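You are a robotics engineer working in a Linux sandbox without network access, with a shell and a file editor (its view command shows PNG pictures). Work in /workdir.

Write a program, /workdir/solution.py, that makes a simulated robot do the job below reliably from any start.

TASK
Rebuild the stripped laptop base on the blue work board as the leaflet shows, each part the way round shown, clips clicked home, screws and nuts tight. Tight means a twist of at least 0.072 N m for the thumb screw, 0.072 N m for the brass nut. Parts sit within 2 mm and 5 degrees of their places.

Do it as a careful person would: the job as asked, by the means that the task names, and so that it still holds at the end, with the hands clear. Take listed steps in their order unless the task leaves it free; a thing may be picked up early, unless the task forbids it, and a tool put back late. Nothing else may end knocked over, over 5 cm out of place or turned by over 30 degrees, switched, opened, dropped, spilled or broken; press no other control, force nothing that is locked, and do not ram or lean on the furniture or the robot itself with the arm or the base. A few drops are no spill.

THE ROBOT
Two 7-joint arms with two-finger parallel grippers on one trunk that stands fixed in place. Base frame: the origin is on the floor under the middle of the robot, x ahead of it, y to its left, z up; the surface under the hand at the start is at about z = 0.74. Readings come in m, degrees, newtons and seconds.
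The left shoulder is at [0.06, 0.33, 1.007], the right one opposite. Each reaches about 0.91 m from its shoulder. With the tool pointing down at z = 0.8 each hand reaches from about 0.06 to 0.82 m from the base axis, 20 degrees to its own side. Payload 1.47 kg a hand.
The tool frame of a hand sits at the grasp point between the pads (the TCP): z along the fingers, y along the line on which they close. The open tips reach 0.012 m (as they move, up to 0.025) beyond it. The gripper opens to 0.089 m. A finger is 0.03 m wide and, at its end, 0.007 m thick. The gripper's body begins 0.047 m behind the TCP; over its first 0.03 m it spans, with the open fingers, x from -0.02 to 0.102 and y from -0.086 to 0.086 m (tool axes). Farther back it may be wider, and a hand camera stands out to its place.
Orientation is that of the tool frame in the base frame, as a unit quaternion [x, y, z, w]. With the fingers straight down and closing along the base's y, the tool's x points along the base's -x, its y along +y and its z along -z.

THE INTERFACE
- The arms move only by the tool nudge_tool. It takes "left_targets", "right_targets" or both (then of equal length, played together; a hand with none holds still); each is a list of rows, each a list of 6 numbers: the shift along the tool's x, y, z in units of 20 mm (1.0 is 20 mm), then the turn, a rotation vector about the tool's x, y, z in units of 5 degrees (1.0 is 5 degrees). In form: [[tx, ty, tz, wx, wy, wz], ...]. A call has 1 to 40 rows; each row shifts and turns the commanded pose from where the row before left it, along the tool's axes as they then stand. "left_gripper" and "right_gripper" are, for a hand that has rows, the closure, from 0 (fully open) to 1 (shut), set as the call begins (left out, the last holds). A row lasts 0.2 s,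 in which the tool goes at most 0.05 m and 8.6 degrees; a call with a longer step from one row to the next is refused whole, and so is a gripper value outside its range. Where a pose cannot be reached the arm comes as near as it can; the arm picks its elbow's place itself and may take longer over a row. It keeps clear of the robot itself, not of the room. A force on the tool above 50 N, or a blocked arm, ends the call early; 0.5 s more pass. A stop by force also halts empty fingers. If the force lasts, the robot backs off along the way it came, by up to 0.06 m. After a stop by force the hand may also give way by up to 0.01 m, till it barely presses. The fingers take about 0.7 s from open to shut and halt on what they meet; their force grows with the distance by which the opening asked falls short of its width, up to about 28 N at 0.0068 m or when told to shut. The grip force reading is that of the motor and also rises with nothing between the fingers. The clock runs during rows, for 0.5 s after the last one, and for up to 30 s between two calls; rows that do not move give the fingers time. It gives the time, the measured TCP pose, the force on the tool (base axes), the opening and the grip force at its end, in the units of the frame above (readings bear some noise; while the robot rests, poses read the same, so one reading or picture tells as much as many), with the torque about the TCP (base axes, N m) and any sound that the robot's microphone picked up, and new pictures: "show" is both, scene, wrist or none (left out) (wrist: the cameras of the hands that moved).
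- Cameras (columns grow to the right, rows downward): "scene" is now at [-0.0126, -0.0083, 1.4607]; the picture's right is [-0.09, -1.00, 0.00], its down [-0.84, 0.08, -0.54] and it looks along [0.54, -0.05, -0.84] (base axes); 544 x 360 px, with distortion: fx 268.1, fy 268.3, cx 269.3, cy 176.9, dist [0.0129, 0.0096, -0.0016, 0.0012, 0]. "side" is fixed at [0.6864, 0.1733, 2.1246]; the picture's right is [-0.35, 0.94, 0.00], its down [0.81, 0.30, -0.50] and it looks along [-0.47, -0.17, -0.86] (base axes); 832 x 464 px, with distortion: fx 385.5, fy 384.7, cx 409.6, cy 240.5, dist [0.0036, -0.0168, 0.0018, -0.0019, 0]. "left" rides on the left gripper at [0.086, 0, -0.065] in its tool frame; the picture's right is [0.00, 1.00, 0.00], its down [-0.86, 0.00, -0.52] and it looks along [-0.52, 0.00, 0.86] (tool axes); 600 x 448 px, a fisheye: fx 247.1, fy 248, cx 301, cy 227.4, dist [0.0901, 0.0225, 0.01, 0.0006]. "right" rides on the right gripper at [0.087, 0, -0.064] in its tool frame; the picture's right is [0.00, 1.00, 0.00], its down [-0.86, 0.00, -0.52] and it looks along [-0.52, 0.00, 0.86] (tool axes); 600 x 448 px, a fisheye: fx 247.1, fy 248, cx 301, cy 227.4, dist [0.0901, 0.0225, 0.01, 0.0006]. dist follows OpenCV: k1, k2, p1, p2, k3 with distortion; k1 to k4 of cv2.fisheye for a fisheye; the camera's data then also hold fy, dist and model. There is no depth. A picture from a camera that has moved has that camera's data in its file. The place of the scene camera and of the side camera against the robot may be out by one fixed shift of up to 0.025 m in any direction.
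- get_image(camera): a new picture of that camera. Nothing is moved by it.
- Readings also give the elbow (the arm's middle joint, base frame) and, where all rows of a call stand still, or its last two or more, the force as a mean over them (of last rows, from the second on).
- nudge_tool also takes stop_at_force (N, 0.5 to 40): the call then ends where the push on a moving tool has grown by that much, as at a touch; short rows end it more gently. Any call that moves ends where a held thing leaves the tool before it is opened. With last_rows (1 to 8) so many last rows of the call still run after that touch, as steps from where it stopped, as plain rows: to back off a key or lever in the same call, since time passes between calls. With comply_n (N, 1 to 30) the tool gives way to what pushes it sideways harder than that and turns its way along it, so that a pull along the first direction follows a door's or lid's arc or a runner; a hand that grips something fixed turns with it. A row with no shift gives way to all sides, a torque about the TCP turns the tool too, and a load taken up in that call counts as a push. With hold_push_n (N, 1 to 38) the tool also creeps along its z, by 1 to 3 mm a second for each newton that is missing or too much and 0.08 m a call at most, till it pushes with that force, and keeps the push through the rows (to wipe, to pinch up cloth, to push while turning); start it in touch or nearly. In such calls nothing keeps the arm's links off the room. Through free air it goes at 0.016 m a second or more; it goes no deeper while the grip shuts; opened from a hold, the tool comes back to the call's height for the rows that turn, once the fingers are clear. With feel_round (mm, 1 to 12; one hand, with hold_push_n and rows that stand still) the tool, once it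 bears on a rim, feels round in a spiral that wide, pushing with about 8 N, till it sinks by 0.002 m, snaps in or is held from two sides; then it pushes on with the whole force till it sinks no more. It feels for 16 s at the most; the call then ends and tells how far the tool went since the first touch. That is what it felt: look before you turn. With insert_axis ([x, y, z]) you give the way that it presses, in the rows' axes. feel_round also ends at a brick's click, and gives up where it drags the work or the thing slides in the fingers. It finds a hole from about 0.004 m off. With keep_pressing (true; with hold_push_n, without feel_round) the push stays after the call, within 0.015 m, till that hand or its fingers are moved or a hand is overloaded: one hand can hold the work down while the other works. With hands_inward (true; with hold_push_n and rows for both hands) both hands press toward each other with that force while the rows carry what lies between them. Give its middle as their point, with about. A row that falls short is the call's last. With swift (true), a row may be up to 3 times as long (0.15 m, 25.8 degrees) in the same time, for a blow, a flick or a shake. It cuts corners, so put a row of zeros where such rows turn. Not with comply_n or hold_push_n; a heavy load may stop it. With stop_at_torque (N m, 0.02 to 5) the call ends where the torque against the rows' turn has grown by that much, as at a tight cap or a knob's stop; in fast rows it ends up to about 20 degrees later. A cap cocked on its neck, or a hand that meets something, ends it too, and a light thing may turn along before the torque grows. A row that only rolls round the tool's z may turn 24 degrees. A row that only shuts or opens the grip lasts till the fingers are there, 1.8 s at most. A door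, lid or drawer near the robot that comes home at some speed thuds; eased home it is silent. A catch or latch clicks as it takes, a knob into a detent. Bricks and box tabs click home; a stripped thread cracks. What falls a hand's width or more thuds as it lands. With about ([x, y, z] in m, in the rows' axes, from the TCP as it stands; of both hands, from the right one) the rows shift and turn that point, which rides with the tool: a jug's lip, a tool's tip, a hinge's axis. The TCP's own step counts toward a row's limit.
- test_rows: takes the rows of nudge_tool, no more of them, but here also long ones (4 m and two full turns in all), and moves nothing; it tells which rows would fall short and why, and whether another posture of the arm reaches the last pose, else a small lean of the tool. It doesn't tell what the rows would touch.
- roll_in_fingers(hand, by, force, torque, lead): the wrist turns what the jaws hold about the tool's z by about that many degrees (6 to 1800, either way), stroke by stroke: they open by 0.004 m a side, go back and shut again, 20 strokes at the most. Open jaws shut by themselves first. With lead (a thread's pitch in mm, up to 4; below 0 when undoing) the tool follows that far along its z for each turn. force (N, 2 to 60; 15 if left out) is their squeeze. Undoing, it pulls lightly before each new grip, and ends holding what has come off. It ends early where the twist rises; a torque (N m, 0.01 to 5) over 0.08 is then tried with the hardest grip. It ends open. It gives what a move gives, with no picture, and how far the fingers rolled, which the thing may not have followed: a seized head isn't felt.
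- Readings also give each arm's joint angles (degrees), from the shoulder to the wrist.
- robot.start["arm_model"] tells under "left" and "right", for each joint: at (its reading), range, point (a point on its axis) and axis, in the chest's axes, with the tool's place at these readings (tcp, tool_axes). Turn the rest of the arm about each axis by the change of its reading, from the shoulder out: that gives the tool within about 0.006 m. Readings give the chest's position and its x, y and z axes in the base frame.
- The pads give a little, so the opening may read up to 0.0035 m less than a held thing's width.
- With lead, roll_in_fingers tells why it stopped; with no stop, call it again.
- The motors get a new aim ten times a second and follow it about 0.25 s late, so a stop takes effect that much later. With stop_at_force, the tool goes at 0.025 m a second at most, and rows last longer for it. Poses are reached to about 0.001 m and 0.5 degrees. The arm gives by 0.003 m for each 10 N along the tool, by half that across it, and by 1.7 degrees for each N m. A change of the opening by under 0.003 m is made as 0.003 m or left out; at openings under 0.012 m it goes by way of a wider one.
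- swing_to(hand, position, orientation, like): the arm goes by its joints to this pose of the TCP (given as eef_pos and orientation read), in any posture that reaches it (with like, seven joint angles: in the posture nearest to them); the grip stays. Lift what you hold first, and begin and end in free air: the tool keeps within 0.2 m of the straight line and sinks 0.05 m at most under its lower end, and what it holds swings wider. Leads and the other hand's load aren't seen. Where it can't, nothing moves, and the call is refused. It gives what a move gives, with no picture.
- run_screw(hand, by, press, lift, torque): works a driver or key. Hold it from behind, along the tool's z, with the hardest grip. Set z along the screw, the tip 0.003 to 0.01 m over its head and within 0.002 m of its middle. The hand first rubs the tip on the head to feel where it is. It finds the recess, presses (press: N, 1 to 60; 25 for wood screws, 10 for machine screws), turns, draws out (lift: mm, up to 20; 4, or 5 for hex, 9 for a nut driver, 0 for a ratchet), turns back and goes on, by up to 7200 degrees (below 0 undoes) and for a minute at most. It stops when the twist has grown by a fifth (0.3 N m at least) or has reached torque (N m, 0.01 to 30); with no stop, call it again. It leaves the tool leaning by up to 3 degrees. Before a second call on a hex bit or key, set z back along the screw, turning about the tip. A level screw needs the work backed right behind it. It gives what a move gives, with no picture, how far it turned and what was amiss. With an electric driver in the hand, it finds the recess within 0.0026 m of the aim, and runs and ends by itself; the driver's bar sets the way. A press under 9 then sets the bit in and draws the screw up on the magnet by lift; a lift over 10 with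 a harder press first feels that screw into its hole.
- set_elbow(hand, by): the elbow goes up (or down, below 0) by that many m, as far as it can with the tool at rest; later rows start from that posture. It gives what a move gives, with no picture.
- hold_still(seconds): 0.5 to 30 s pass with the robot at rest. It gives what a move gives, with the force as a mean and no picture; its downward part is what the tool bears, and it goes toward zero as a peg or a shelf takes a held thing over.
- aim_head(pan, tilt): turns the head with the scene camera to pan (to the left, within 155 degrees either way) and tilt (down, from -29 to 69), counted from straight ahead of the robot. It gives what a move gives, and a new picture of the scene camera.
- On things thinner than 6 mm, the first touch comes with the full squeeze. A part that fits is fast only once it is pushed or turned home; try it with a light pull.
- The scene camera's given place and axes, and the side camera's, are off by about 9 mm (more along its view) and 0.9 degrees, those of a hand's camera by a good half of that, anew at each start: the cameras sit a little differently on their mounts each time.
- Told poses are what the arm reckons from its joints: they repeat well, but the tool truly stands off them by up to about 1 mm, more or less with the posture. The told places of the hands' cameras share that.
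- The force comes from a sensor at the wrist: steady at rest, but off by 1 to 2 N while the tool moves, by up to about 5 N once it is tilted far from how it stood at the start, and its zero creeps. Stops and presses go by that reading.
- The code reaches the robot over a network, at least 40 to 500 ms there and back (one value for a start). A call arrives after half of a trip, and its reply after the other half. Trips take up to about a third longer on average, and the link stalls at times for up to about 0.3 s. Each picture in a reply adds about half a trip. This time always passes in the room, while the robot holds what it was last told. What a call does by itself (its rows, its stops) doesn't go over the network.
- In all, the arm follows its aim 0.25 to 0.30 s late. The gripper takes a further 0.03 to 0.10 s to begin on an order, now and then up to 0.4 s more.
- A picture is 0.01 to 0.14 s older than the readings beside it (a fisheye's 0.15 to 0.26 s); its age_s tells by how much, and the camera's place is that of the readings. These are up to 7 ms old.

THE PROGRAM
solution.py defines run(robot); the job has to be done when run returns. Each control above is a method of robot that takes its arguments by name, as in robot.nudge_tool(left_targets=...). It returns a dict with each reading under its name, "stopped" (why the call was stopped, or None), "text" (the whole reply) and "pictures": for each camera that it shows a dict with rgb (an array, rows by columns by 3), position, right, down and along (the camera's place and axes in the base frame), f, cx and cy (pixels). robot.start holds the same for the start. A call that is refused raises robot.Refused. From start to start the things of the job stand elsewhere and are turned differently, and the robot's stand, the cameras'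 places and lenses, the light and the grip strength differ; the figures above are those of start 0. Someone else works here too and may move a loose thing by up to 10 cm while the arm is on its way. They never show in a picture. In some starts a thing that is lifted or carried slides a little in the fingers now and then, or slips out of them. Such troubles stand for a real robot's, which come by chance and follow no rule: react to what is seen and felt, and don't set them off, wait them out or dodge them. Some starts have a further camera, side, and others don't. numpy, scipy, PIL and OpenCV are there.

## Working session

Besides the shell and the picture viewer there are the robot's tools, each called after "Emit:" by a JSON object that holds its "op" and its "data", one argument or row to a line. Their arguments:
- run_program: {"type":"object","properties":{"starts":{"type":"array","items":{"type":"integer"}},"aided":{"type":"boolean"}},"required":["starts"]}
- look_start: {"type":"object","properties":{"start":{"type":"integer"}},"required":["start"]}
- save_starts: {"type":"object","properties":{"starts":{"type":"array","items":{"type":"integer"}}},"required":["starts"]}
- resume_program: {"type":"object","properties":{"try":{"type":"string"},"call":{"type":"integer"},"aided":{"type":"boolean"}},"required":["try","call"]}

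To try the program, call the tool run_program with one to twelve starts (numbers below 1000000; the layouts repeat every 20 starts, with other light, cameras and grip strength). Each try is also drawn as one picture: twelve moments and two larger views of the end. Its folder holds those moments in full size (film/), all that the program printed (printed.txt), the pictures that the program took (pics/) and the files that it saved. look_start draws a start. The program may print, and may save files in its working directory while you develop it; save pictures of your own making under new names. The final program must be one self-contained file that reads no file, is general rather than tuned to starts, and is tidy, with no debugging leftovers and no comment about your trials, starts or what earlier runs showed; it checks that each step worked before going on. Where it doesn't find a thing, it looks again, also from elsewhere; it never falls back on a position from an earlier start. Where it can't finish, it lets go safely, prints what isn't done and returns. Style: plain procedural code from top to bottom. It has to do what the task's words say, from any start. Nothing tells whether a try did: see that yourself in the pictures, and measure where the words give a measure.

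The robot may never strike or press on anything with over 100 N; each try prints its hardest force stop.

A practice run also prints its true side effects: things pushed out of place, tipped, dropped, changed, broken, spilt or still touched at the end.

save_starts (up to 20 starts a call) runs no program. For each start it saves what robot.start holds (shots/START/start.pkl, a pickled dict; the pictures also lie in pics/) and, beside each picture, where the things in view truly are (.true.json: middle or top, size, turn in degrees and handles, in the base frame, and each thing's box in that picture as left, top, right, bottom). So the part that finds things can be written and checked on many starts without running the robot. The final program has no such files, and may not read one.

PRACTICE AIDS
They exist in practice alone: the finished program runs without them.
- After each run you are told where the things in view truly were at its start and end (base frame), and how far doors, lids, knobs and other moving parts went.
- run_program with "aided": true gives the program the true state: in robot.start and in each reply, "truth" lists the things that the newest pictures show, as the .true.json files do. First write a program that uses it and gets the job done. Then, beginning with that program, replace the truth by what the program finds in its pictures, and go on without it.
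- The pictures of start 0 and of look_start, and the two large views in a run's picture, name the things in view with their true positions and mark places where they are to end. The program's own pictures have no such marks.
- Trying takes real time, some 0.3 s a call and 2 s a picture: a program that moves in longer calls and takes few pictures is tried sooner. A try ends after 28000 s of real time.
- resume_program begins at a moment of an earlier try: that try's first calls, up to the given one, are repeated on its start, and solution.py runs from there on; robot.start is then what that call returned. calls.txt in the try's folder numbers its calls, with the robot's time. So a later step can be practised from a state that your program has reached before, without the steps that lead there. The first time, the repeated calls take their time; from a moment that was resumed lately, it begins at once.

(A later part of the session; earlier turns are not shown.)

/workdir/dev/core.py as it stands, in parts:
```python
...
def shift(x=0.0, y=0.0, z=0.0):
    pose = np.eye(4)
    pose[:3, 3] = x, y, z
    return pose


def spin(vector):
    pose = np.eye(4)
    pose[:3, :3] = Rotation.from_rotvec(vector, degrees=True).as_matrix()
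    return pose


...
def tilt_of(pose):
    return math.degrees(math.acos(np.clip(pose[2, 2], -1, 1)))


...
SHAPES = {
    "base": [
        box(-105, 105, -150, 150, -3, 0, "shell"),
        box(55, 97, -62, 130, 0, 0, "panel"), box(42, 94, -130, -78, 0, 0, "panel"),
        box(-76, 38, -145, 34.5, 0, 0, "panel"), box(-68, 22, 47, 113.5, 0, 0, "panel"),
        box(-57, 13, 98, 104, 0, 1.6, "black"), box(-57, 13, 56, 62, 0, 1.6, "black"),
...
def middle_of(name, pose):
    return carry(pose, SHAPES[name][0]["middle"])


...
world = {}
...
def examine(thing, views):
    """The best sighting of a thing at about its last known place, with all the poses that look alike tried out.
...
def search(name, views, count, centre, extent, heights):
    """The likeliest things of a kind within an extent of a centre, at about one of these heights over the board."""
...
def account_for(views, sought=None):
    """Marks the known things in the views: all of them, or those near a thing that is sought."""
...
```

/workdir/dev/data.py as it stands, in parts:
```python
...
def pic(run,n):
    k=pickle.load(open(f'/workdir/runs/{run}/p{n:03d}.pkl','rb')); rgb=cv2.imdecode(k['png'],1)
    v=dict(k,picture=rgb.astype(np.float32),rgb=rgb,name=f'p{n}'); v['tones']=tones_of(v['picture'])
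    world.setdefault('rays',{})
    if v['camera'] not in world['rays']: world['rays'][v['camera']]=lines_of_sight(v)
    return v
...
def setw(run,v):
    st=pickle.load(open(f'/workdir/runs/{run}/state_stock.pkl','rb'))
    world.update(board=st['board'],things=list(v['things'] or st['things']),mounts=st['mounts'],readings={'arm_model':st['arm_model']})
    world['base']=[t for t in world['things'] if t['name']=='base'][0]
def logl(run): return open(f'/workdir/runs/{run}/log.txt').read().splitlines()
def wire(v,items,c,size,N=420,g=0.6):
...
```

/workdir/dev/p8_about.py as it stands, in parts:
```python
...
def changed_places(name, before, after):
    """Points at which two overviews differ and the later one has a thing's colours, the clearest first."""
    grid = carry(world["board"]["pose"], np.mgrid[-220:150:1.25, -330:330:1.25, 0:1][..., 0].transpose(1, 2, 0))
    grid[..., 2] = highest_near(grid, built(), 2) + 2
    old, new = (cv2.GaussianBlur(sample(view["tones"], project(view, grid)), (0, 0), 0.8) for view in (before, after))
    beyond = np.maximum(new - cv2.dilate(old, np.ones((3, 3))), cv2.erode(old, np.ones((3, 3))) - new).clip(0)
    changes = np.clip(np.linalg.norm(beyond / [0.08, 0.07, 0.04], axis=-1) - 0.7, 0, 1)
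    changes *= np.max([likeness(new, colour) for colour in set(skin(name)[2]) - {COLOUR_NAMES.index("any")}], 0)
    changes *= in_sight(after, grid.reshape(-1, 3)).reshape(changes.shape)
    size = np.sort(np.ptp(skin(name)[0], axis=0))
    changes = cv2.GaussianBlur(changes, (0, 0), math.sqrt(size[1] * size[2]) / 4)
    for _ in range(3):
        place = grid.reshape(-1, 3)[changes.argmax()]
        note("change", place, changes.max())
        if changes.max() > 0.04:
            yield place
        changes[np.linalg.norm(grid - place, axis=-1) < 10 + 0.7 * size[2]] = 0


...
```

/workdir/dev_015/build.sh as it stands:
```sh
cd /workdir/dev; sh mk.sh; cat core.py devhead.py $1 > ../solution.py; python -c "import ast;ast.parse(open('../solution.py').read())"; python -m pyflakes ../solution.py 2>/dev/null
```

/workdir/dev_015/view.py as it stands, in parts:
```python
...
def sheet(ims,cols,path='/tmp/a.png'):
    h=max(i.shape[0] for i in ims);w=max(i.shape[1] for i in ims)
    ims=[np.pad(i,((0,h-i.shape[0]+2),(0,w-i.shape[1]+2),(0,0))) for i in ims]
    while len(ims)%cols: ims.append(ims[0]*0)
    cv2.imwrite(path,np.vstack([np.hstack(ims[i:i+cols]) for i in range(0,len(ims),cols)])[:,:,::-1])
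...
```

```bash
cd /workdir/dev; cat > t.py <<'E'
from data import *
core.note=lambda *a:None
cases=[]
for run in sorted(glob.glob('/workdir/runs/01[456]_*')):
    r=run.split('/')[-1]
    try: L=logl(r)
    except Exception: continue
    for i,l in enumerate(L):
        m=re.match(r'\s*\d+ p(\d+)\s+\S+ examined (screw|cell|nut) (\d) (\S+) \S+ \[\[(.*?)\] r\[(.*?)\]',l)
        if m and int(m[3]) in (1,2,3): cases.append((r,int(m[1]),m[2],int(m[3]),np.array(m[5].split(),float),np.array(m[6].split(),float)))
print(len(cases))
k=int(sys.argv[1]); rng=np.random.default_rng(1)
sel=[c for c in cases if c[0]=='016_start120' and c[1]<30]+[cases[i] for i in rng.permutation(len(cases))[:70]]
for r,p,name,n,pos,rot in sel[k::2]:
    try: views=[pic(r,q) for q in range(p-n+1,p+1)]; 
    except Exception as e: continue
    try: setw(r,views[0])
    except Exception: setw('014_start%d'%int(r[-3:]),views[0]) if glob.glob(f'/workdir/runs/014_start{r[-3:]}/state_stock.pkl') else None
    world.update(upset=False,failed=[],aims={})
    old=shift(*pos)@spin(rot)
    mine=[t for t in world['things'] if t['name']==name and not t.get('fitted')]
    if not mine: continue
    me=min(mine,key=lambda t:math.dist(t['pose'][:3,3],pos)); me=dict(me); world['things']=[t for t in world['things'] if not(t['name']==name and np.allclose(t['pose'],me['pose']))]+[me]
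    me['fallen']=False; me['pose']=old
    account_for(views,me)
    b=examine(me,views)
    T=views[-1].get('truth') or []; T=T['things'] if isinstance(T,dict) else T
    T=[t for t in T if name in t['name']]; t=min(T,key=lambda t:math.dist(np.array(t['centre'])*1000,pos)) if T else {}
    d=b['pose'][:3,2]@old[:3,2]
    print(r[:3]+r[-3:],p,name,n,'same' if d>0.9 else 'DIFF %.1f'%d,'tilt',round(tilt_of(b['pose'])),'T',t.get('tilt'),round(b['rating'],1)) if d<0.9 or (t.get('tilt') is not None and abs(tilt_of(b['pose'])-t['tilt'])>20) else print('.',end='',flush=True)
E
(timeout 560 python t.py 0 > o0.txt 2>&1 &  timeout 560 python t.py 1 > o1.txt 2>&1; wait); cat o0.txt o1.txt | cut -c1-200
```

```text
439
.016120 13 screw 2 DIFF -1.0 tilt 95 T 90 4.5
016120 24 screw 2 DIFF -1.0 tilt 180 T 180 3.7
016120 27 screw 2 DIFF -1.0 tilt 180 T 180 3.3
.......016120 13 screw 2 DIFF -1.0 tilt 95 T 90 4.5
....015134 65 screw 1 same tilt 90 T 0 2.4
...015120 34 screw 2 same tilt 180 T 0 -0.5
.014120 31 screw 2 DIFF -1.0 tilt 90 T 90 3.7
016120 24 screw 2 DIFF -1.0 tilt 180 T 180 3.7
....014136 55 screw 1 DIFF -1.0 tilt 90 T 93 5.6
..015120 32 screw 1 same tilt 89 T 0 0.2
.014120 145 screw 1 DIFF 0.0 tilt 91 T 0 3.6
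.....439
.016120 14 screw 3 DIFF -1.0 tilt 94 T 90 3.8
016120 25 screw 3 DIFF 0.1 tilt 90 T 180 1.6
016120 28 screw 3 DIFF 0.1 tilt 90 T 180 1.3
014133 119 screw 1 DIFF -0.0 tilt 90 T 0 0.6
015134 54 screw 2 same tilt 90 T 0 1.9
.014120 146 screw 2 DIFF -0.0 tilt 90 T 0 1.5
015120 39 screw 1 same tilt 90 T 0 2.1
.......014120 115 screw 1 same tilt 90 T 0 3.6
.014120 149 screw 2 DIFF -1.0 tilt 90 T 90 -0.4
...............014133 120 screw 2 DIFF -1.0 tilt 93 T 0 -1.0
..014120 78 screw 2 same tilt 90 T 0 -0.7
.
```

```bash
cd /workdir/dev; cat > t.py <<'E'
from data import *
core.note=lambda *a:None
ims=[]
for r,p,n in (('014_start120',31,2),('014_start136',55,1),('016_start120',13,2)):
    l=[l for l in logl(r) if re.match(rf'\s*\d+ p{p:03d}\s+\S+ examined screw',l)][0]
    m=re.search(r'\[\[(.*?)\] r\[(.*?)\]',l); old=shift(*np.array(m[1].split(),float))@spin(np.array(m[2].split(),float))
    for q in range(p-n+1,p+1):
        v=pic(r,q); ims.append(np.hstack([wire(v,[],middle_of('screw',old),36,200),wire(v,[(SHAPES['screw'],old,(255,0,255))],middle_of('screw',old),36,200)]))
V.sheet(ims,3)
E
python t.py
```

```text
(no output)
```

View /tmp/a.png

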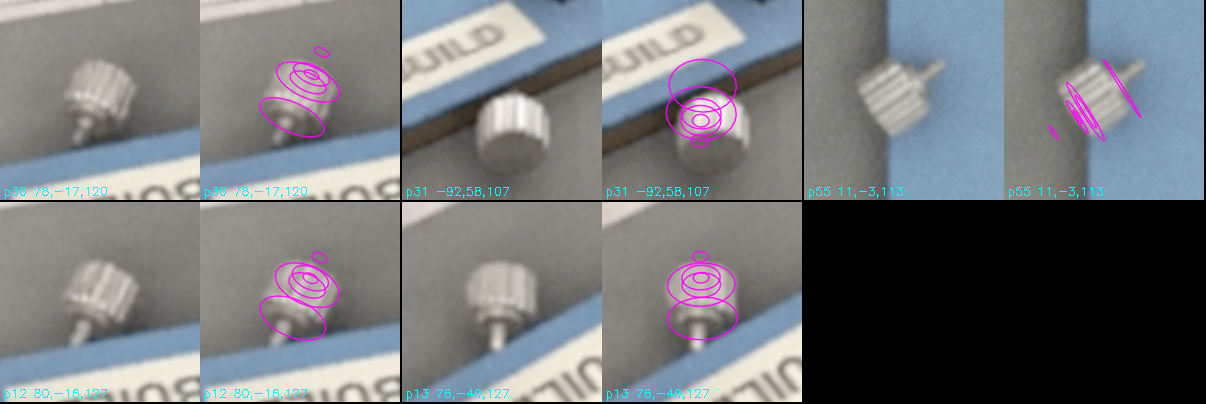

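```bash
cd /workdir/dev; sed -i 's/if changes.max() > 0.04:/if changes.max() > 0.1:/' p8_about.py; python mkrun.py "{L: (list(range(8))+[\"DEV['edge']=4\",8,\"DEV.pop('edge')\"]+list(range(9,19)) if L in (16,5) else list(range(19))) for L in range(20)}" 11500; sh build.sh e_run.py; python lint.py ../solution.py
```

```text
unused globals: ['TRUE_NAMES', 'fake_flip', 'measure_twist', 'pinch_trials', 'show_underside']
```

Emit:
{"op": "run_program", "data": {
  "starts": [140,142,144,145,147,148,149,152,154,155,156,158],
  "aided": true
}}

```text
start 140: the program ran to its end; ended at 1737 s after 762 calls; force stops 1, the hardest at 50 N; side effects: none; picture: runs/017_start140/film.png
truly, at the start (base frame, m): laptop speaker middle [0.382, 0.252, 0.754], turned -94.0 degrees; laptop speaker middle [0.452, 0.357, 0.754], turned -94.0 degrees; red port card middle [0.425, 0.125, 0.76], turned -90.0 degrees; orange switch card middle [0.418, 0.265, 0.76], turned -90.0 degrees; laptop mainboard middle [0.558, -0.37, 0.77], turned -90.0 degrees; socket processor middle [0.335, -0.152, 0.757], turned -90.0 degrees; laptop heat sink middle [0.41, -0.315, 0.761], turned -90.0 degrees; laptop fan middle [0.352, -0.508, 0.753], turned 88.0 degrees; power jack middle [0.312, 0.243, 0.754], turned -163.0 degrees; small drive middle [0.51, 0.135, 0.752], turned -90.0 degrees; thumb screw middle [0.487, 0.358, 0.754], turned 88.0 degrees; thumb screw middle [0.281, 0.273, 0.746], turned -34.0 degrees; brass nut middle [0.485, -0.466, 0.753], turned -30.0 degrees; brass nut middle [0.314, -0.292, 0.753], turned -47.0 degrees; laptop memory middle [0.335, 0.038, 0.758], turned -90.0 degrees; laptop memory middle [0.335, -0.064, 0.758], turned -90.0 degrees
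truly, at the end (base frame, m): laptop speaker middle [0.4, 0.021, 0.757], turned -90.0 degrees; laptop speaker middle [0.4, -0.179, 0.757], turned -90.0 degrees; red port card middle [0.465, 0.055, 0.76], turned -90.0 degrees; orange switch card middle [0.525, 0.006, 0.76], turned -90.0 degrees; laptop mainboard middle [0.472, -0.137, 0.766], turned -90.0 degrees; socket processor middle [0.482, -0.172, 0.764], turned -90.0 degrees; laptop heat sink middle [0.524, -0.18, 0.763], turned -90.0 degrees; laptop fan middle [0.552, -0.183, 0.756], turned -90.0 degrees; power jack middle [0.526, 0.059, 0.758], turned -89.0 degrees; small drive middle [0.468, 0.001, 0.757], turned -90.0 degrees; thumb screw middle [0.518, -0.145, 0.762], turned 154.0 degrees; thumb screw middle [0.426, -0.057, 0.762], turned -104.0 degrees; brass nut middle [0.482, -0.199, 0.774], turned -75.0 degrees; laptop memory middle [0.444, -0.1, 0.764], turned -90.0 degrees; laptop memory middle [0.496, -0.099, 0.764], turned -90.0 degrees; radio card middle [0.438, -0.164, 0.764], turned -90.0 degrees

start 142: the program ran to its end; ended at 2071 s after 979 calls; force stops 0; side effects: none; picture: runs/017_start142/film.png
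truly, at the start (base frame, m): laptop speaker middle [0.632, 0.429, 0.748], turned -1.0 degrees; laptop speaker middle [0.412, 0.364, 0.754], turned 158.0 degrees; red port card middle [0.525, 0.175, 0.76], turned -90.0 degrees; orange switch card middle [0.518, 0.315, 0.76], turned -90.0 degrees; laptop mainboard middle [0.658, -0.32, 0.77], turned -90.0 degrees; socket processor middle [0.435, -0.102, 0.757], turned -90.0 degrees; laptop heat sink middle [0.51, -0.265, 0.761], turned -90.0 degrees; laptop fan middle [0.42, -0.397, 0.753], turned -52.0 degrees; power jack middle [0.423, 0.209, 0.754], turned -61.0 degrees; small drive middle [0.61, 0.185, 0.752], turned -90.0 degrees; thumb screw middle [0.575, 0.375, 0.754], turned -13.0 degrees; thumb screw middle [0.532, 0.358, 0.754], turned 153.0 degrees; brass nut middle [0.468, -0.459, 0.753], turned 0.0 degrees; brass nut middle [0.413, -0.204, 0.753], turned -87.0 degrees; laptop memory middle [0.435, 0.088, 0.758], turned -90.0 degrees; laptop memory middle [0.435, -0.014, 0.758], turned -90.0 degrees
truly, at the end (base frame, m): laptop speaker middle [0.5, -0.13, 0.757], turned -90.0 degrees; laptop speaker middle [0.5, 0.07, 0.757], turned 90.0 degrees; red port card middle [0.565, 0.104, 0.76], turned -90.0 degrees; orange switch card middle [0.625, 0.055, 0.76], turned -90.0 degrees; laptop mainboard middle [0.572, -0.088, 0.766], turned -90.0 degrees; socket processor middle [0.582, -0.123, 0.764], turned -90.0 degrees; laptop heat sink middle [0.624, -0.131, 0.763], turned -90.0 degrees; laptop fan middle [0.653, -0.134, 0.756], turned -90.0 degrees; power jack middle [0.626, 0.108, 0.758], turned -90.0 degrees; small drive middle [0.568, 0.05, 0.757], turned -90.0 degrees; thumb screw middle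 [0.618, -0.096, 0.762], turned 164.0 degrees; thumb screw middle [0.526, -0.008, 0.762], turned -163.0 degrees; brass nut middle [0.582, -0.15, 0.774], turned -55.0 degrees; brass nut middle [0.582, -0.094, 0.774], turned -141.0 degrees; laptop memory middle [0.544, -0.05, 0.764], turned -90.0 degrees; laptop memory middle [0.596, -0.05, 0.764], turned -90.0 degrees
FAILED 9 screw

start 144: the program ran to its end; ended at 1845 s after 720 calls; force stops 0; side effects: none; picture: runs/017_start144/film.png
truly, at the start (base frame, m): laptop speaker middle [0.254, 0.327, 0.754], turned 42.0 degrees; laptop speaker middle [0.266, 0.414, 0.754], turned -129.0 degrees; red port card middle [0.375, 0.275, 0.76], turned -90.0 degrees; orange switch card middle [0.368, 0.415, 0.76], turned -90.0 degrees; laptop mainboard middle [0.508, -0.22, 0.77], turned -90.0 degrees; socket processor middle [0.285, -0.002, 0.757], turned -90.0 degrees; laptop heat sink middle [0.334, -0.176, 0.761], turned -82.0 degrees; laptop fan middle [0.306, -0.351, 0.753], turned 27.0 degrees; power jack middle [0.223, 0.189, 0.748], turned -170.0 degrees; small drive middle [0.46, 0.285, 0.752], turned -90.0 degrees; thumb screw middle [0.408, 0.479, 0.754], turned -18.0 degrees; thumb screw middle [0.338, 0.359, 0.754], turned -57.0 degrees; brass nut middle [0.434, -0.359, 0.753], turned 80.0 degrees; brass nut middle [0.25, -0.07, 0.753], turned 111.0 degrees; laptop memory middle [0.285, 0.188, 0.758], turned -90.0 degrees; laptop memory middle [0.285, 0.086, 0.758], turned -90.0 degrees
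truly, at the end (base frame, m): laptop speaker middle [0.35, 0.17, 0.757], turned 90.0 degrees; laptop speaker middle [0.35, -0.03, 0.757], turned 90.0 degrees; red port card middle [0.415, 0.203, 0.76], turned -90.0 degrees; orange switch card middle [0.474, 0.158, 0.76], turned -90.0 degrees; laptop mainboard middle [0.421, 0.011, 0.766], turned -90.0 degrees; socket processor middle [0.432, -0.023, 0.764], turned -90.0 degrees; laptop heat sink middle [0.473, -0.032, 0.763], turned -90.0 degrees; laptop fan middle [0.502, -0.034, 0.756], turned -90.0 degrees; power jack middle [0.476, 0.208, 0.758], turned -90.0 degrees; small drive middle [0.418, 0.15, 0.757], turned -90.0 degrees; thumb screw middle [0.468, 0.004, 0.762], turned -122.0 degrees; thumb screw middle [0.376, 0.092, 0.762], turned -90.0 degrees; brass nut middle [0.432, -0.051, 0.774], turned 18.0 degrees; brass nut middle [0.431, 0.005, 0.774], turned 97.0 degrees; laptop memory middle [0.393, 0.049, 0.764], turned -90.0 degrees; laptop memory middle [0.445, 0.049, 0.764], turned -90.0 degrees

start 145: the program ran to its end; ended at 2448 s after 896 calls; force stops 0; side effects: lt screw is still touched; picture: runs/017_start145/film.png
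truly, at the start (base frame, m): laptop speaker middle [0.501, 0.512, 0.754], turned 149.0 degrees; laptop speaker middle [0.575, 0.468, 0.754], turned 75.0 degrees; red port card middle [0.475, 0.275, 0.76], turned -90.0 degrees; orange switch card middle [0.468, 0.415, 0.76], turned -90.0 degrees; laptop mainboard middle [0.608, -0.22, 0.77], turned -90.0 degrees; socket processor middle [0.385, -0.002, 0.757], turned -90.0 degrees; laptop heat sink middle [0.381, -0.164, 0.753], turned -176.0 degrees; laptop fan middle [0.486, -0.177, 0.753], turned 138.0 degrees; power jack middle [0.324, 0.327, 0.747], turned 67.0 degrees; small drive middle [0.56, 0.285, 0.752], turned -90.0 degrees; thumb screw middle [0.395, 0.434, 0.754], turned 36.0 degrees; thumb screw middle [0.556, 0.405, 0.754], turned -40.0 degrees; brass nut middle [0.39, -0.321, 0.753], turned 7.0 degrees; brass nut middle [0.501, -0.365, 0.753], turned -102.0 degrees; laptop memory middle [0.385, 0.188, 0.758], turned -90.0 degrees; laptop memory middle [0.385, 0.086, 0.758], turned -90.0 degrees
truly, at the end (base frame, m): laptop speaker middle [0.45, -0.03, 0.757], turned 90.0 degrees; laptop speaker middle [0.45, 0.17, 0.757], turned 90.0 degrees; red port card middle [0.515, 0.204, 0.76], turned -90.0 degrees; orange switch card middle [0.575, 0.155, 0.76], turned -90.0 degrees; laptop mainboard middle [0.522, 0.012, 0.766], turned -90.0 degrees; socket processor middle [0.385, -0.002, 0.757], turned -90.0 degrees; laptop heat sink middle [0.381, -0.164, 0.753], turned -176.0 degrees; laptop fan middle [0.602, -0.034, 0.756], turned -90.0 degrees; power jack middle [0.576, 0.208, 0.758], turned -90.0 degrees; small drive middle [0.518, 0.15, 0.757], turned -90.0 degrees; thumb screw middle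 [0.396, 0.433, 0.754], turned 36.0 degrees; thumb screw middle [0.476, 0.092, 0.762], turned -174.0 degrees; brass nut middle [0.39, -0.321, 0.753], turned 7.0 degrees; brass nut middle [0.501, -0.365, 0.753], turned -102.0 degrees; laptop memory middle [0.385, 0.188, 0.758], turned -90.0 degrees; laptop memory middle [0.385, 0.086, 0.758], turned -90.0 degrees
Traceback (most recent call last):
  File "solution.py", line 2554, in run
    note("STEP", i, STEPS[i][0]); ok = do_step(STEPS[i]); save_state(i)
                                       ~~~~~~~^^^^^^^^^^
  File "solution.py", line 2466, in do_step
    return _do_step(step)
  File "solution.py", line 2391, in do_step
    if hand and secure(thing, step, hand):
                ~~~~~~^^^^^^^^^^^^^^^^^^^
  File "solution.py", line 2333, in secure
    return tighten(step, hand) or tighten(step, hand)
                                  ~~~~~~~^^^^^^^^^^^^
  File "solution.py", line 2525, in tighten
    return _tighten(step, hand)
  File "solution.py", line 2314, in tighten
    tight = tighten_by_edges(step, hand)
  File "solution.py", line 2274, in tighten_by_edges
    roll(hand, point, wrists[-1], 16.5, offset)
    ~~~~^^^^^^^^^^^^^^^^^^^^^^^^^^^^^^^^^^^^^^^
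  File "solution.py", line 727, in roll
    return play({hand: [aim_of(hand)] * 2 + poses}, **{f"{hand}_gripper": closure(gap)}, **options)
  File "solution.py", line 655, in play
    reply = ask("nudge_tool", **options)
  File "solution.py", line 2415, in ask
    if time.time() - DEV["t0"] > LIMIT: note("TIME LIMIT"); raise TimeoutError("dev time limit")
                                                            ^^^^^^^^^^^^^^^^^^^^^^^^^^^^^^^^^^^^
TimeoutError: dev time limit

start 147: the program ran to its end; ended at 1845 s after 740 calls; force stops 0; side effects: none; picture: runs/017_start147/film.png
truly, at the start (base frame, m): laptop speaker middle [0.604, 0.44, 0.754], turned 31.0 degrees; laptop speaker middle [0.401, 0.326, 0.754], turned -76.0 degrees; red port card middle [0.525, 0.275, 0.76], turned -90.0 degrees; orange switch card middle [0.518, 0.415, 0.76], turned -90.0 degrees; laptop mainboard middle [0.658, -0.22, 0.77], turned -90.0 degrees; socket processor middle [0.435, -0.002, 0.757], turned -90.0 degrees; laptop heat sink middle [0.51, -0.165, 0.761], turned -90.0 degrees; laptop fan middle [0.406, -0.33, 0.753], turned -41.0 degrees; power jack middle [0.529, 0.533, 0.748], turned -17.0 degrees; small drive middle [0.61, 0.285, 0.752], turned -90.0 degrees; thumb screw middle [0.576, 0.49, 0.754], turned -63.0 degrees; thumb screw middle [0.44, 0.494, 0.754], turned 152.0 degrees; brass nut middle [0.524, -0.328, 0.753], turned -94.0 degrees; brass nut middle [0.401, -0.122, 0.753], turned 108.0 degrees; laptop memory middle [0.435, 0.188, 0.758], turned -90.0 degrees; laptop memory middle [0.435, 0.086, 0.758], turned -90.0 degrees
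truly, at the end (base frame, m): laptop speaker middle [0.5, -0.029, 0.757], turned -90.0 degrees; laptop speaker middle [0.5, 0.171, 0.757], turned -90.0 degrees; red port card middle [0.565, 0.205, 0.76], turned -90.0 degrees; orange switch card middle [0.625, 0.156, 0.76], turned -90.0 degrees; laptop mainboard middle [0.572, 0.012, 0.766], turned -90.0 degrees; socket processor middle [0.582, -0.022, 0.764], turned -90.0 degrees; laptop heat sink middle [0.624, -0.03, 0.763], turned -90.0 degrees; laptop fan middle [0.652, -0.033, 0.756], turned -90.0 degrees; power jack middle [0.626, 0.209, 0.758], turned -90.0 degrees; small drive middle [0.568, 0.151, 0.757], turned -90.0 degrees; thumb screw middle [0.526, 0.093, 0.762], turned -106.0 degrees; thumb screw middle [0.618, 0.005, 0.762], turned -172.0 degrees; brass nut middle [0.582, 0.007, 0.774], turned 24.0 degrees; laptop memory middle [0.543, 0.05, 0.764], turned -90.0 degrees; laptop memory middle [0.595, 0.051, 0.764], turned -90.0 degrees; radio card middle [0.538, -0.014, 0.764], turned -90.0 degrees

start 148: the program ran to its end; ended at 3155 s after 1256 calls; force stops 0; side effects: none; picture: runs/017_start148/film.png
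truly, at the start (base frame, m): laptop speaker middle [0.57, 0.504, 0.754], turned 88.0 degrees; laptop speaker middle [0.33, 0.292, 0.752], turned 55.0 degrees; red port card middle [0.475, 0.275, 0.76], turned -90.0 degrees; orange switch card middle [0.468, 0.415, 0.76], turned -90.0 degrees; laptop mainboard middle [0.608, -0.22, 0.77], turned -90.0 degrees; socket processor middle [0.385, -0.002, 0.757], turned -90.0 degrees; laptop heat sink middle [0.344, -0.377, 0.75], turned 17.0 degrees; laptop fan middle [0.466, -0.258, 0.753], turned 14.0 degrees; power jack middle [0.33, 0.45, 0.746], turned -164.0 degrees; small drive middle [0.56, 0.285, 0.752], turned -90.0 degrees; thumb screw middle [0.425, 0.44, 0.754], turned 15.0 degrees; thumb screw middle [0.426, 0.242, 0.754], turned -86.0 degrees; brass nut middle [0.327, -0.153, 0.745], turned -114.0 degrees; brass nut middle [0.365, -0.121, 0.753], turned -65.0 degrees; laptop memory middle [0.385, 0.188, 0.758], turned -90.0 degrees; laptop memory middle [0.385, 0.086, 0.758], turned -90.0 degrees
truly, at the end (base frame, m): laptop speaker middle [0.45, -0.029, 0.757], turned 90.0 degrees; laptop speaker middle [0.45, 0.17, 0.757], turned 90.0 degrees; red port card middle [0.515, 0.204, 0.76], turned -90.0 degrees; orange switch card middle [0.575, 0.156, 0.76], turned -90.0 degrees; laptop mainboard middle [0.521, 0.012, 0.766], turned -90.0 degrees; socket processor middle [0.532, -0.022, 0.764], turned -90.0 degrees; laptop heat sink middle [0.573, -0.031, 0.763], turned -90.0 degrees; laptop fan middle [0.602, -0.034, 0.756], turned -90.0 degrees; power jack middle [0.576, 0.209, 0.759], turned -90.0 degrees; small drive middle [0.518, 0.15, 0.757], turned -90.0 degrees; thumb screw middle [0.568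, 0.004, 0.762], turned -112.0 degrees; thumb screw middle [0.476, 0.092, 0.762], turned 150.0 degrees; brass nut middle [0.531, 0.006, 0.774], turned -154.0 degrees; laptop memory middle [0.493, 0.05, 0.764], turned -90.0 degrees; laptop memory middle [0.545, 0.05, 0.764], turned -90.0 degrees; radio card middle [0.487, -0.014, 0.764], turned -90.0 degrees
FAILED 6 jack

start 149: the program ran to its end; ended at 1855 s after 826 calls; force stops 0; side effects: none; picture: runs/017_start149/film.png
truly, at the start (base frame, m): laptop speaker middle [0.485, 0.415, 0.753], turned -15.0 degrees; laptop speaker middle [0.393, 0.208, 0.754], turned -172.0 degrees; red port card middle [0.475, 0.175, 0.76], turned -90.0 degrees; orange switch card middle [0.468, 0.315, 0.76], turned -90.0 degrees; laptop mainboard middle [0.608, -0.32, 0.77], turned -90.0 degrees; socket processor middle [0.385, -0.102, 0.757], turned -90.0 degrees; laptop heat sink middle [0.46, -0.265, 0.761], turned -90.0 degrees; laptop fan middle [0.471, -0.375, 0.753], turned -144.0 degrees; power jack middle [0.317, 0.339, 0.747], turned -60.0 degrees; small drive middle [0.56, 0.185, 0.752], turned -90.0 degrees; thumb screw middle [0.386, 0.324, 0.754], turned -84.0 degrees; thumb screw middle [0.371, 0.247, 0.754], turned 100.0 degrees; brass nut middle [0.404, -0.444, 0.753], turned -178.0 degrees; brass nut middle [0.328, -0.426, 0.746], turned -66.0 degrees; laptop memory middle [0.385, 0.088, 0.758], turned -90.0 degrees; laptop memory middle [0.385, -0.014, 0.758], turned -90.0 degrees
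truly, at the end (base frame, m): laptop speaker middle [0.449, -0.13, 0.757], turned -90.0 degrees; laptop speaker middle [0.45, 0.07, 0.757], turned 90.0 degrees; red port card middle [0.514, 0.103, 0.76], turned -90.0 degrees; orange switch card middle [0.575, 0.054, 0.76], turned -90.0 degrees; laptop mainboard middle [0.521, -0.089, 0.766], turned -90.0 degrees; socket processor middle [0.531, -0.123, 0.764], turned -90.0 degrees; laptop heat sink middle [0.573, -0.133, 0.763], turned -89.0 degrees; laptop fan middle [0.602, -0.134, 0.756], turned -90.0 degrees; small drive middle [0.518, 0.05, 0.757], turned -90.0 degrees; thumb screw middle [0.568, -0.096, 0.762], turned -122.0 degrees; thumb screw middle [0.476, -0.008, 0.762], turned 152.0 degrees; brass nut middle [0.531, -0.095, 0.774], turned -172.0 degrees; laptop memory middle [0.493, -0.051, 0.764], turned -90.0 degrees; laptop memory middle [0.545, -0.051, 0.764], turned -90.0 degrees; radio card middle [0.487, -0.115, 0.764], turned -90.0 degrees; clock cell middle [0.489, -0.148, 0.763], turned -141.0 degrees

start 152: the program ran to its end; ended at 1900 s after 857 calls; force stops 1, the hardest at 50 N; side effects: none; picture: runs/017_start152/film.png
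truly, at the start (base frame, m): laptop speaker middle [0.546, 0.492, 0.754], turned 19.0 degrees; laptop speaker middle [0.414, 0.502, 0.754], turned -7.0 degrees; red port card middle [0.475, 0.275, 0.76], turned -90.0 degrees; orange switch card middle [0.468, 0.415, 0.76], turned -90.0 degrees; laptop mainboard middle [0.608, -0.22, 0.77], turned -90.0 degrees; socket processor middle [0.385, -0.002, 0.757], turned -90.0 degrees; laptop heat sink middle [0.46, -0.165, 0.761], turned -90.0 degrees; laptop fan middle [0.335, -0.216, 0.752], turned -124.0 degrees; power jack middle [0.582, 0.434, 0.754], turned -27.0 degrees; small drive middle [0.56, 0.285, 0.752], turned -90.0 degrees; thumb screw middle [0.354, 0.435, 0.754], turned -84.0 degrees; thumb screw middle [0.358, 0.283, 0.754], turned 19.0 degrees; brass nut middle [0.321, 0.028, 0.745], turned -69.0 degrees; brass nut middle [0.46, -0.307, 0.753], turned 120.0 degrees; laptop memory middle [0.385, 0.188, 0.758], turned -90.0 degrees; laptop memory middle [0.385, 0.086, 0.758], turned -90.0 degrees
truly, at the end (base frame, m): laptop speaker middle [0.451, -0.03, 0.757], turned -90.0 degrees; laptop speaker middle [0.451, 0.171, 0.757], turned -90.0 degrees; red port card middle [0.516, 0.204, 0.76], turned -90.0 degrees; orange switch card middle [0.576, 0.155, 0.76], turned -90.0 degrees; laptop mainboard middle [0.522, 0.012, 0.766], turned -90.0 degrees; socket processor middle [0.532, -0.022, 0.764], turned -90.0 degrees; laptop heat sink middle [0.574, -0.031, 0.763], turned -89.0 degrees; laptop fan middle [0.603, -0.034, 0.756], turned -90.0 degrees; power jack middle [0.577, 0.209, 0.758], turned -90.0 degrees; small drive middle [0.519, 0.15, 0.757], turned -90.0 degrees; thumb screw middle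 [0.569, 0.004, 0.762], turned 180.0 degrees; thumb screw middle [0.477, 0.093, 0.762], turned -104.0 degrees; brass nut middle [0.532, 0.006, 0.774], turned -146.0 degrees; laptop memory middle [0.494, 0.05, 0.764], turned -90.0 degrees; laptop memory middle [0.546, 0.05, 0.764], turned -90.0 degrees; radio card middle [0.488, -0.014, 0.764], turned -90.0 degrees

start 154: the program ran to its end; ended at 3983 s after 1536 calls; force stops 0; side effects: none; picture: runs/017_start154/film.png
truly, at the start (base frame, m): laptop speaker middle [0.391, 0.41, 0.754], turned 38.0 degrees; laptop speaker middle [0.526, 0.313, 0.754], turned 73.0 degrees; red port card middle [0.475, 0.225, 0.76], turned -90.0 degrees; orange switch card middle [0.468, 0.365, 0.76], turned -90.0 degrees; laptop mainboard middle [0.608, -0.27, 0.77], turned -90.0 degrees; socket processor middle [0.385, -0.052, 0.757], turned -90.0 degrees; laptop heat sink middle [0.418, -0.211, 0.759], turned 62.0 degrees; laptop fan middle [0.458, -0.431, 0.751], turned -150.0 degrees; power jack middle [0.329, 0.319, 0.746], turned 99.0 degrees; small drive middle [0.56, 0.235, 0.752], turned -90.0 degrees; thumb screw middle [0.342, 0.083, 0.754], turned -90.0 degrees; thumb screw middle [0.532, 0.457, 0.754], turned -12.0 degrees; brass nut middle [0.329, -0.367, 0.745], turned -41.0 degrees; brass nut middle [0.416, -0.295, 0.753], turned 11.0 degrees; laptop memory middle [0.385, 0.138, 0.758], turned -90.0 degrees; laptop memory middle [0.385, 0.036, 0.758], turned -90.0 degrees
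truly, at the end (base frame, m): laptop speaker middle [0.45, -0.08, 0.757], turned -90.0 degrees; laptop speaker middle [0.45, 0.12, 0.757], turned 90.0 degrees; red port card middle [0.515, 0.154, 0.76], turned -89.0 degrees; orange switch card middle [0.575, 0.105, 0.76], turned -89.0 degrees; laptop mainboard middle [0.522, -0.039, 0.766], turned -90.0 degrees; socket processor middle [0.385, -0.052, 0.757], turned -90.0 degrees; laptop heat sink middle [0.417, -0.212, 0.759], turned 61.0 degrees; laptop fan middle [0.603, -0.084, 0.756], turned -90.0 degrees; power jack middle [0.51, -0.187, 0.756], turned 12.0 degrees; small drive middle [0.518, 0.1, 0.757], turned -90.0 degrees; thumb screw middle [0.446, -0.118, 0.757], turned -7.0 degrees; thumb screw middle [0.568, -0.046, 0.762], turned 7.0 degrees; brass nut middle [0.329, -0.367, 0.745], turned -41.0 degrees; brass nut middle [0.416, -0.295, 0.753], turned 11.0 degrees; laptop memory middle [0.385, 0.138, 0.758], turned -90.0 degrees; laptop memory middle [0.385, 0.036, 0.758], turned -90.0 degrees
FAILED 6 jack
FAILED 8 screw
Traceback (most recent call last):
  File "solution.py", line 2554, in run
    note("STEP", i, STEPS[i][0]); ok = do_step(STEPS[i]); save_state(i)
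                                       ~~~~~~~^^^^^^^^^^
  File "solution.py", line 2466, in do_step
    return _do_step(step)
  File "solution.py", line 2391, in do_step
    if hand and secure(thing, step, hand):
                ~~~~~~^^^^^^^^^^^^^^^^^^^
  File "solution.py", line 2333, in secure
    return tighten(step, hand) or tighten(step, hand)
           ~~~~~~~^^^^^^^^^^^^
  File "solution.py", line 2525, in tighten
    return _tighten(step, hand)
  File "solution.py", line 2314, in tighten
    tight = tighten_by_edges(step, hand)
  File "solution.py", line 2277, in tighten_by_edges
    stopped = "torque grew" in roll(hand, point, wrists[0], 4, offset, stop_at_torque=torque)["text"]
                               ~~~~^^^^^^^^^^^^^^^^^^^^^^^^^^^^^^^^^^^^^^^^^^^^^^^^^^^^^^^^^^
  File "solution.py", line 727, in roll
    return play({hand: [aim_of(hand)] * 2 + poses}, **{f"{hand}_gripper": closure(gap)}, **options)
  File "solution.py", line 655, in play
    reply = ask("nudge_tool", **options)
  File "solution.py", line 2415, in ask
    if time.time() - DEV["t0"] > LIMIT: note("TIME LIMIT"); raise TimeoutError("dev time limit")
                                                            ^^^^^^^^^^^^^^^^^^^^^^^^^^^^^^^^^^^^
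TimeoutError: dev time limit

start 155: the program ran to its end; ended at 1531 s after 684 calls; force stops 0; side effects: none; picture: runs/017_start155/film.png
truly, at the start (base frame, m): laptop speaker middle [0.44, 0.387, 0.754], turned 1.0 degrees; laptop speaker middle [0.373, 0.289, 0.748], turned 87.0 degrees; red port card middle [0.525, 0.225, 0.76], turned -90.0 degrees; orange switch card middle [0.518, 0.365, 0.76], turned -90.0 degrees; laptop mainboard middle [0.658, -0.27, 0.77], turned -90.0 degrees; socket processor middle [0.435, -0.052, 0.757], turned -90.0 degrees; laptop heat sink middle [0.485, -0.215, 0.761], turned -67.0 degrees; laptop fan middle [0.517, -0.349, 0.753], turned -39.0 degrees; power jack middle [0.641, 0.421, 0.754], turned 61.0 degrees; small drive middle [0.609, 0.248, 0.752], turned -13.0 degrees; thumb screw middle [0.613, 0.454, 0.754], turned -128.0 degrees; thumb screw middle [0.45, 0.439, 0.754], turned 136.0 degrees; brass nut middle [0.413, -0.298, 0.753], turned 101.0 degrees; brass nut middle [0.482, -0.419, 0.753], turned 75.0 degrees; laptop memory middle [0.435, 0.138, 0.758], turned -90.0 degrees; laptop memory middle [0.435, 0.036, 0.758], turned -90.0 degrees
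truly, at the end (base frame, m): laptop speaker middle [0.5, -0.08, 0.757], turned -90.0 degrees; laptop speaker middle [0.5, 0.12, 0.757], turned -90.0 degrees; red port card middle [0.565, 0.154, 0.76], turned -90.0 degrees; orange switch card middle [0.625, 0.105, 0.76], turned -90.0 degrees; laptop mainboard middle [0.572, -0.038, 0.766], turned -90.0 degrees; socket processor middle [0.582, -0.072, 0.764], turned -90.0 degrees; laptop heat sink middle [0.624, -0.081, 0.763], turned -90.0 degrees; laptop fan middle [0.653, -0.083, 0.756], turned -90.0 degrees; power jack middle [0.626, 0.159, 0.758], turned -90.0 degrees; small drive middle [0.568, 0.1, 0.757], turned -90.0 degrees; thumb screw middle [0.618, -0.045, 0.762], turned -152.0 degrees; thumb screw middle [0.526, 0.042, 0.762], turned -136.0 degrees; brass nut middle [0.582, -0.044, 0.774], turned 66.0 degrees; brass nut middle [0.582, -0.1, 0.774], turned 14.0 degrees; laptop memory middle [0.544, 0.0, 0.764], turned -90.0 degrees; laptop memory middle [0.596, 0.0, 0.764], turned -90.0 degrees

start 156: the program ran to its end; ended at 3331 s after 1504 calls; force stops 0; side effects: none; picture: runs/017_start156/film.png
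truly, at the start (base frame, m): laptop speaker middle [0.561, 0.351, 0.754], turned -59.0 degrees; laptop speaker middle [0.392, 0.036, 0.754], turned -78.0 degrees; red port card middle [0.525, 0.125, 0.76], turned -90.0 degrees; orange switch card middle [0.518, 0.265, 0.76], turned -90.0 degrees; laptop mainboard middle [0.658, -0.37, 0.77], turned -90.0 degrees; socket processor middle [0.435, -0.152, 0.757], turned -90.0 degrees; laptop heat sink middle [0.51, -0.315, 0.761], turned -90.0 degrees; laptop fan middle [0.385, -0.323, 0.752], turned -54.0 degrees; power jack middle [0.426, 0.183, 0.754], turned 32.0 degrees; small drive middle [0.61, 0.135, 0.752], turned -90.0 degrees; thumb screw middle [0.481, 0.355, 0.754], turned -9.0 degrees; thumb screw middle [0.472, 0.097, 0.754], turned -9.0 degrees; brass nut middle [0.425, -0.428, 0.753], turned -68.0 degrees; brass nut middle [0.54, -0.403, 0.753], turned 64.0 degrees; laptop memory middle [0.435, 0.038, 0.758], turned -90.0 degrees; laptop memory middle [0.435, -0.064, 0.758], turned -90.0 degrees
truly, at the end (base frame, m): laptop speaker middle [0.559, -0.053, 0.764], turned -87.0 degrees; laptop speaker middle [0.547, 0.146, 0.764], turned -87.0 degrees; red port card middle [0.61, 0.184, 0.765], turned -87.0 degrees; orange switch card middle [0.673, 0.139, 0.763], turned -87.0 degrees; laptop mainboard middle [0.628, -0.007, 0.77], turned -87.0 degrees; socket processor middle [0.587, -0.25, 0.749], turned -88.0 degrees; laptop heat sink middle [0.569, -0.24, 0.759], turned 72.0 degrees; laptop fan middle [0.711, -0.048, 0.758], turned -86.0 degrees; power jack middle [0.67, 0.193, 0.76], turned -87.0 degrees; small drive middle [0.616, 0.131, 0.761], turned -87.0 degrees; thumb screw middle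 [0.578, 0.07, 0.768], turned 4.0 degrees; brass nut middle [0.478, -0.281, 0.753], turned -70.0 degrees; brass nut middle [0.594, -0.273, 0.753], turned 69.0 degrees; laptop memory middle [0.506, 0.184, 0.758], turned -92.0 degrees; laptop memory middle [0.502, 0.082, 0.758], turned -92.0 degrees; radio card middle [0.497, -0.072, 0.757], turned -92.0 degrees
FAILED 8 screw
FAILED 9 screw
Traceback (most recent call last):
  File "solution.py", line 2554, in run
    note("STEP", i, STEPS[i][0]); ok = do_step(STEPS[i]); save_state(i)
                                       ~~~~~~~^^^^^^^^^^
  File "solution.py", line 2466, in do_step
    return _do_step(step)
  File "solution.py", line 2389, in do_step
    plan = approach(thing, seat_of(step))
  File "solution.py", line 1918, in approach
    if ready := stand_over(thing, seat, hand, views):
                ~~~~~~~~~~^^^^^^^^^^^^^^^^^^^^^^^^^^
  File "solution.py", line 1894, in stand_over
    travel(hand, ready, min(plan["gap"] + 25, FULL_GAP), height=62)
    ~~~~~~^^^^^^^^^^^^^^^^^^^^^^^^^^^^^^^^^^^^^^^^^^^^^^^^^^^^^^^^^
  File "solution.py", line 1627, in travel
    reply = move({hand: stops}, None if gap is None else {hand: gap}, 25 if load else 45, rest)
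  File "solution.py", line 692, in move
    reply = play({hand: mine[first:first + 41] for hand, mine in poses.items()}, **options)
  File "solution.py", line 655, in play
    reply = ask("nudge_tool", **options)
  File "solution.py", line 2415, in ask
    if time.time() - DEV["t0"] > LIMIT: note("TIME LIMIT"); raise TimeoutError("dev time limit")
                                                            ^^^^^^^^^^^^^^^^^^^^^^^^^^^^^^^^^^^^
TimeoutError: dev time limit

start 158: the program ran to its end; ended at 1583 s after 716 calls; force stops 0; side effects: none; picture: runs/017_start158/film.png
truly, at the start (base frame, m): laptop speaker middle [0.306, 0.418, 0.754], turned -72.0 degrees; laptop speaker middle [0.463, 0.499, 0.754], turned -119.0 degrees; red port card middle [0.425, 0.325, 0.76], turned -90.0 degrees; orange switch card middle [0.418, 0.465, 0.76], turned -90.0 degrees; laptop mainboard middle [0.558, -0.17, 0.77], turned -90.0 degrees; socket processor middle [0.335, 0.048, 0.757], turned -90.0 degrees; laptop heat sink middle [0.354, -0.161, 0.753], turned 79.0 degrees; laptop fan middle [0.293, -0.33, 0.751], turned 5.0 degrees; power jack middle [0.275, 0.23, 0.747], turned -100.0 degrees; small drive middle [0.51, 0.335, 0.752], turned -90.0 degrees; thumb screw middle [0.376, 0.525, 0.754], turned -39.0 degrees; thumb screw middle [0.491, 0.411, 0.754], turned 8.0 degrees; brass nut middle [0.375, -0.246, 0.753], turned 51.0 degrees; brass nut middle [0.295, -0.24, 0.753], turned 118.0 degrees; laptop memory middle [0.335, 0.238, 0.758], turned -90.0 degrees; laptop memory middle [0.335, 0.136, 0.758], turned -90.0 degrees
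truly, at the end (base frame, m): laptop speaker middle [0.4, 0.22, 0.757], turned -90.0 degrees; laptop speaker middle [0.401, 0.02, 0.757], turned 90.0 degrees; red port card middle [0.465, 0.254, 0.76], turned -90.0 degrees; orange switch card middle [0.526, 0.205, 0.76], turned -90.0 degrees; laptop mainboard middle [0.472, 0.062, 0.766], turned -90.0 degrees; laptop heat sink middle [0.524, 0.017, 0.763], turned -90.0 degrees; laptop fan middle [0.553, 0.016, 0.756], turned -90.0 degrees; power jack middle [0.526, 0.259, 0.758], turned -90.0 degrees; small drive middle [0.468, 0.2, 0.757], turned -90.0 degrees; thumb screw middle [0.426, 0.142, 0.762], turned -118.0 degrees; laptop memory middle [0.444, 0.1, 0.764], turned -90.0 degrees; laptop memory middle [0.496, 0.1, 0.764], turned -90.0 degrees; radio card middle [0.438, 0.036, 0.764], turned -90.0 degrees; clock cell middle [0.44, 0.003, 0.763], turned -146.0 degrees; long battery middle [0.566, 0.154, 0.76], turned -90.0 degrees; folded work t-shirt middle [0.694, -0.539, 0.769], turned -89.0 degrees
```

```bash
cd /workdir/dev; cat > sm.py <<'E'
import sys,glob,re
for d in sorted(glob.glob(f'/workdir/runs/{sys.argv[1]}_*')):
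    out=[];last=0;fl=''
    for l in open(d+'/log.txt'):
        if ' LOST ' in l: fl+='L'
        if 'AGAIN' in l: fl+='a'
        if ' drag ' in l: fl+='d'
        if ' laid ' in l: fl+='m'
        if 'offered' in l and not fl.endswith('h'): fl+='h'
        if 'FAILED' in l: out[-1]+='!!'
        m=re.search(r'STATE (\w+) real (\d+)',l)
        if m: out.append(f'{m[1][:2]}:{(int(m[2])-last)//10}{fl}'); last=int(m[2]); fl=''
    print(d[-3:],' '.join(out),fl,'=',last)
E
python sm.py 017; grep -h "force" ../runs/017_start1{40,52}/log.txt | grep -E "50 N|above" | grep -v "so far: . *, the hardest at 50 N$" | head -4 | cut -c1-250
```

```text
140 st:51 0:23 1:30a 2:14 3:25 4:11 5:10 6:23 7:9 8:146mh 9:123h 10:11 11:21LLL 12:66 13:79 14:15 15:19 16:28L 17:17 18:36  = 7669
142 st:55 0:29 1:15 2:44hm 3:15 4:11 5:8 6:11 7:9 8:75h 9:238hmhaaaaa!! 10:12 11:10 12:65 13:62 14:13 15:14 16:16 17:14 18:19  = 7433
144 st:59 0:25 1:16 2:16 3:28 4:12 5:13 6:37hm 7:14 8:84h 9:143h 10:15 11:22 12:62 13:70 14:16 15:16 16:17 17:17 18:36  = 7242
145 st:41 0:19 1:13 2:14 3:14 4:11 5:10 6:45hm 7:10 haa = 1807
147 st:52 0:26 1:15 2:15 3:15 4:14 5:12 6:69mhm 7:9 8:94h 9:102Lh 10:16 11:12 12:55 13:60 14:22 15:18 16:18 17:18 18:48  = 6998
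148 st:54 0:29 1:12 2:13 3:13 4:10 5:11 6:352ma!! 7:7 8:97mh 9:124ah 10:18 11:15 12:65 13:65m 14:17 15:12 16:12 17:13 18:14  = 9624
149 st:56 0:22 1:13 2:15 3:15 4:11 5:12 6:43hm 7:9 8:88h 9:170mhmh 10:12 11:29LL 12:68 13:99mh 14:21 15:16 16:19 17:22 18:25  = 7721
152 st:52 0:22 1:13 2:14 3:32L 4:11 5:11 6:25 7:10 8:103h 9:137ah 10:25L 11:12 12:90hmh 13:66 14:17 15:15 16:30am 17:16 18:19  = 7283
154 st:60 0:28 1:14 2:18 3:28 4:11 5:13 6:420ma!! 7:12 8:392hmhmhLdddddaaaahmamam!! aaah = 10017
155 st:52 0:29 1:41hm 2:14 3:23 4:9 5:7 6:23 7:12 8:72h 9:93h 10:11 11:10 12:59 13:54 14:19 15:15 16:15 17:14 18:21  = 6031
156 st:56 0:25 1:13 2:16 3:15 4:20 5:11 6:29 7:10 8:632mhaaaaLadaaaaaa!! 9:199aaaddaaaaaL!! amLddd = 10311
158 st:45 0:23 1:13 2:14 3:15 4:12 5:11 6:59mhm 7:9 8:77h 9:134h 10:14 11:15 12:64 13:70 14:23 15:23 16:19 17:14 18:17  = 6798
 662 p174 1551.1    !! nudge_tool stops so far: 1, the hardest at 50 N | stopped in row 13 (left hand): the force on the tool passed its limit at 50 N (the readings are from after the stop); the commanded pose is now the measured one
  87 p036  188.4    !! nudge_tool stops so far: 1, the hardest at 50 N | stopped in row 1 (left hand): the force on the tool passed its limit at 50 N (the readings are from after the stop); the commanded pose is now the measured one
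```

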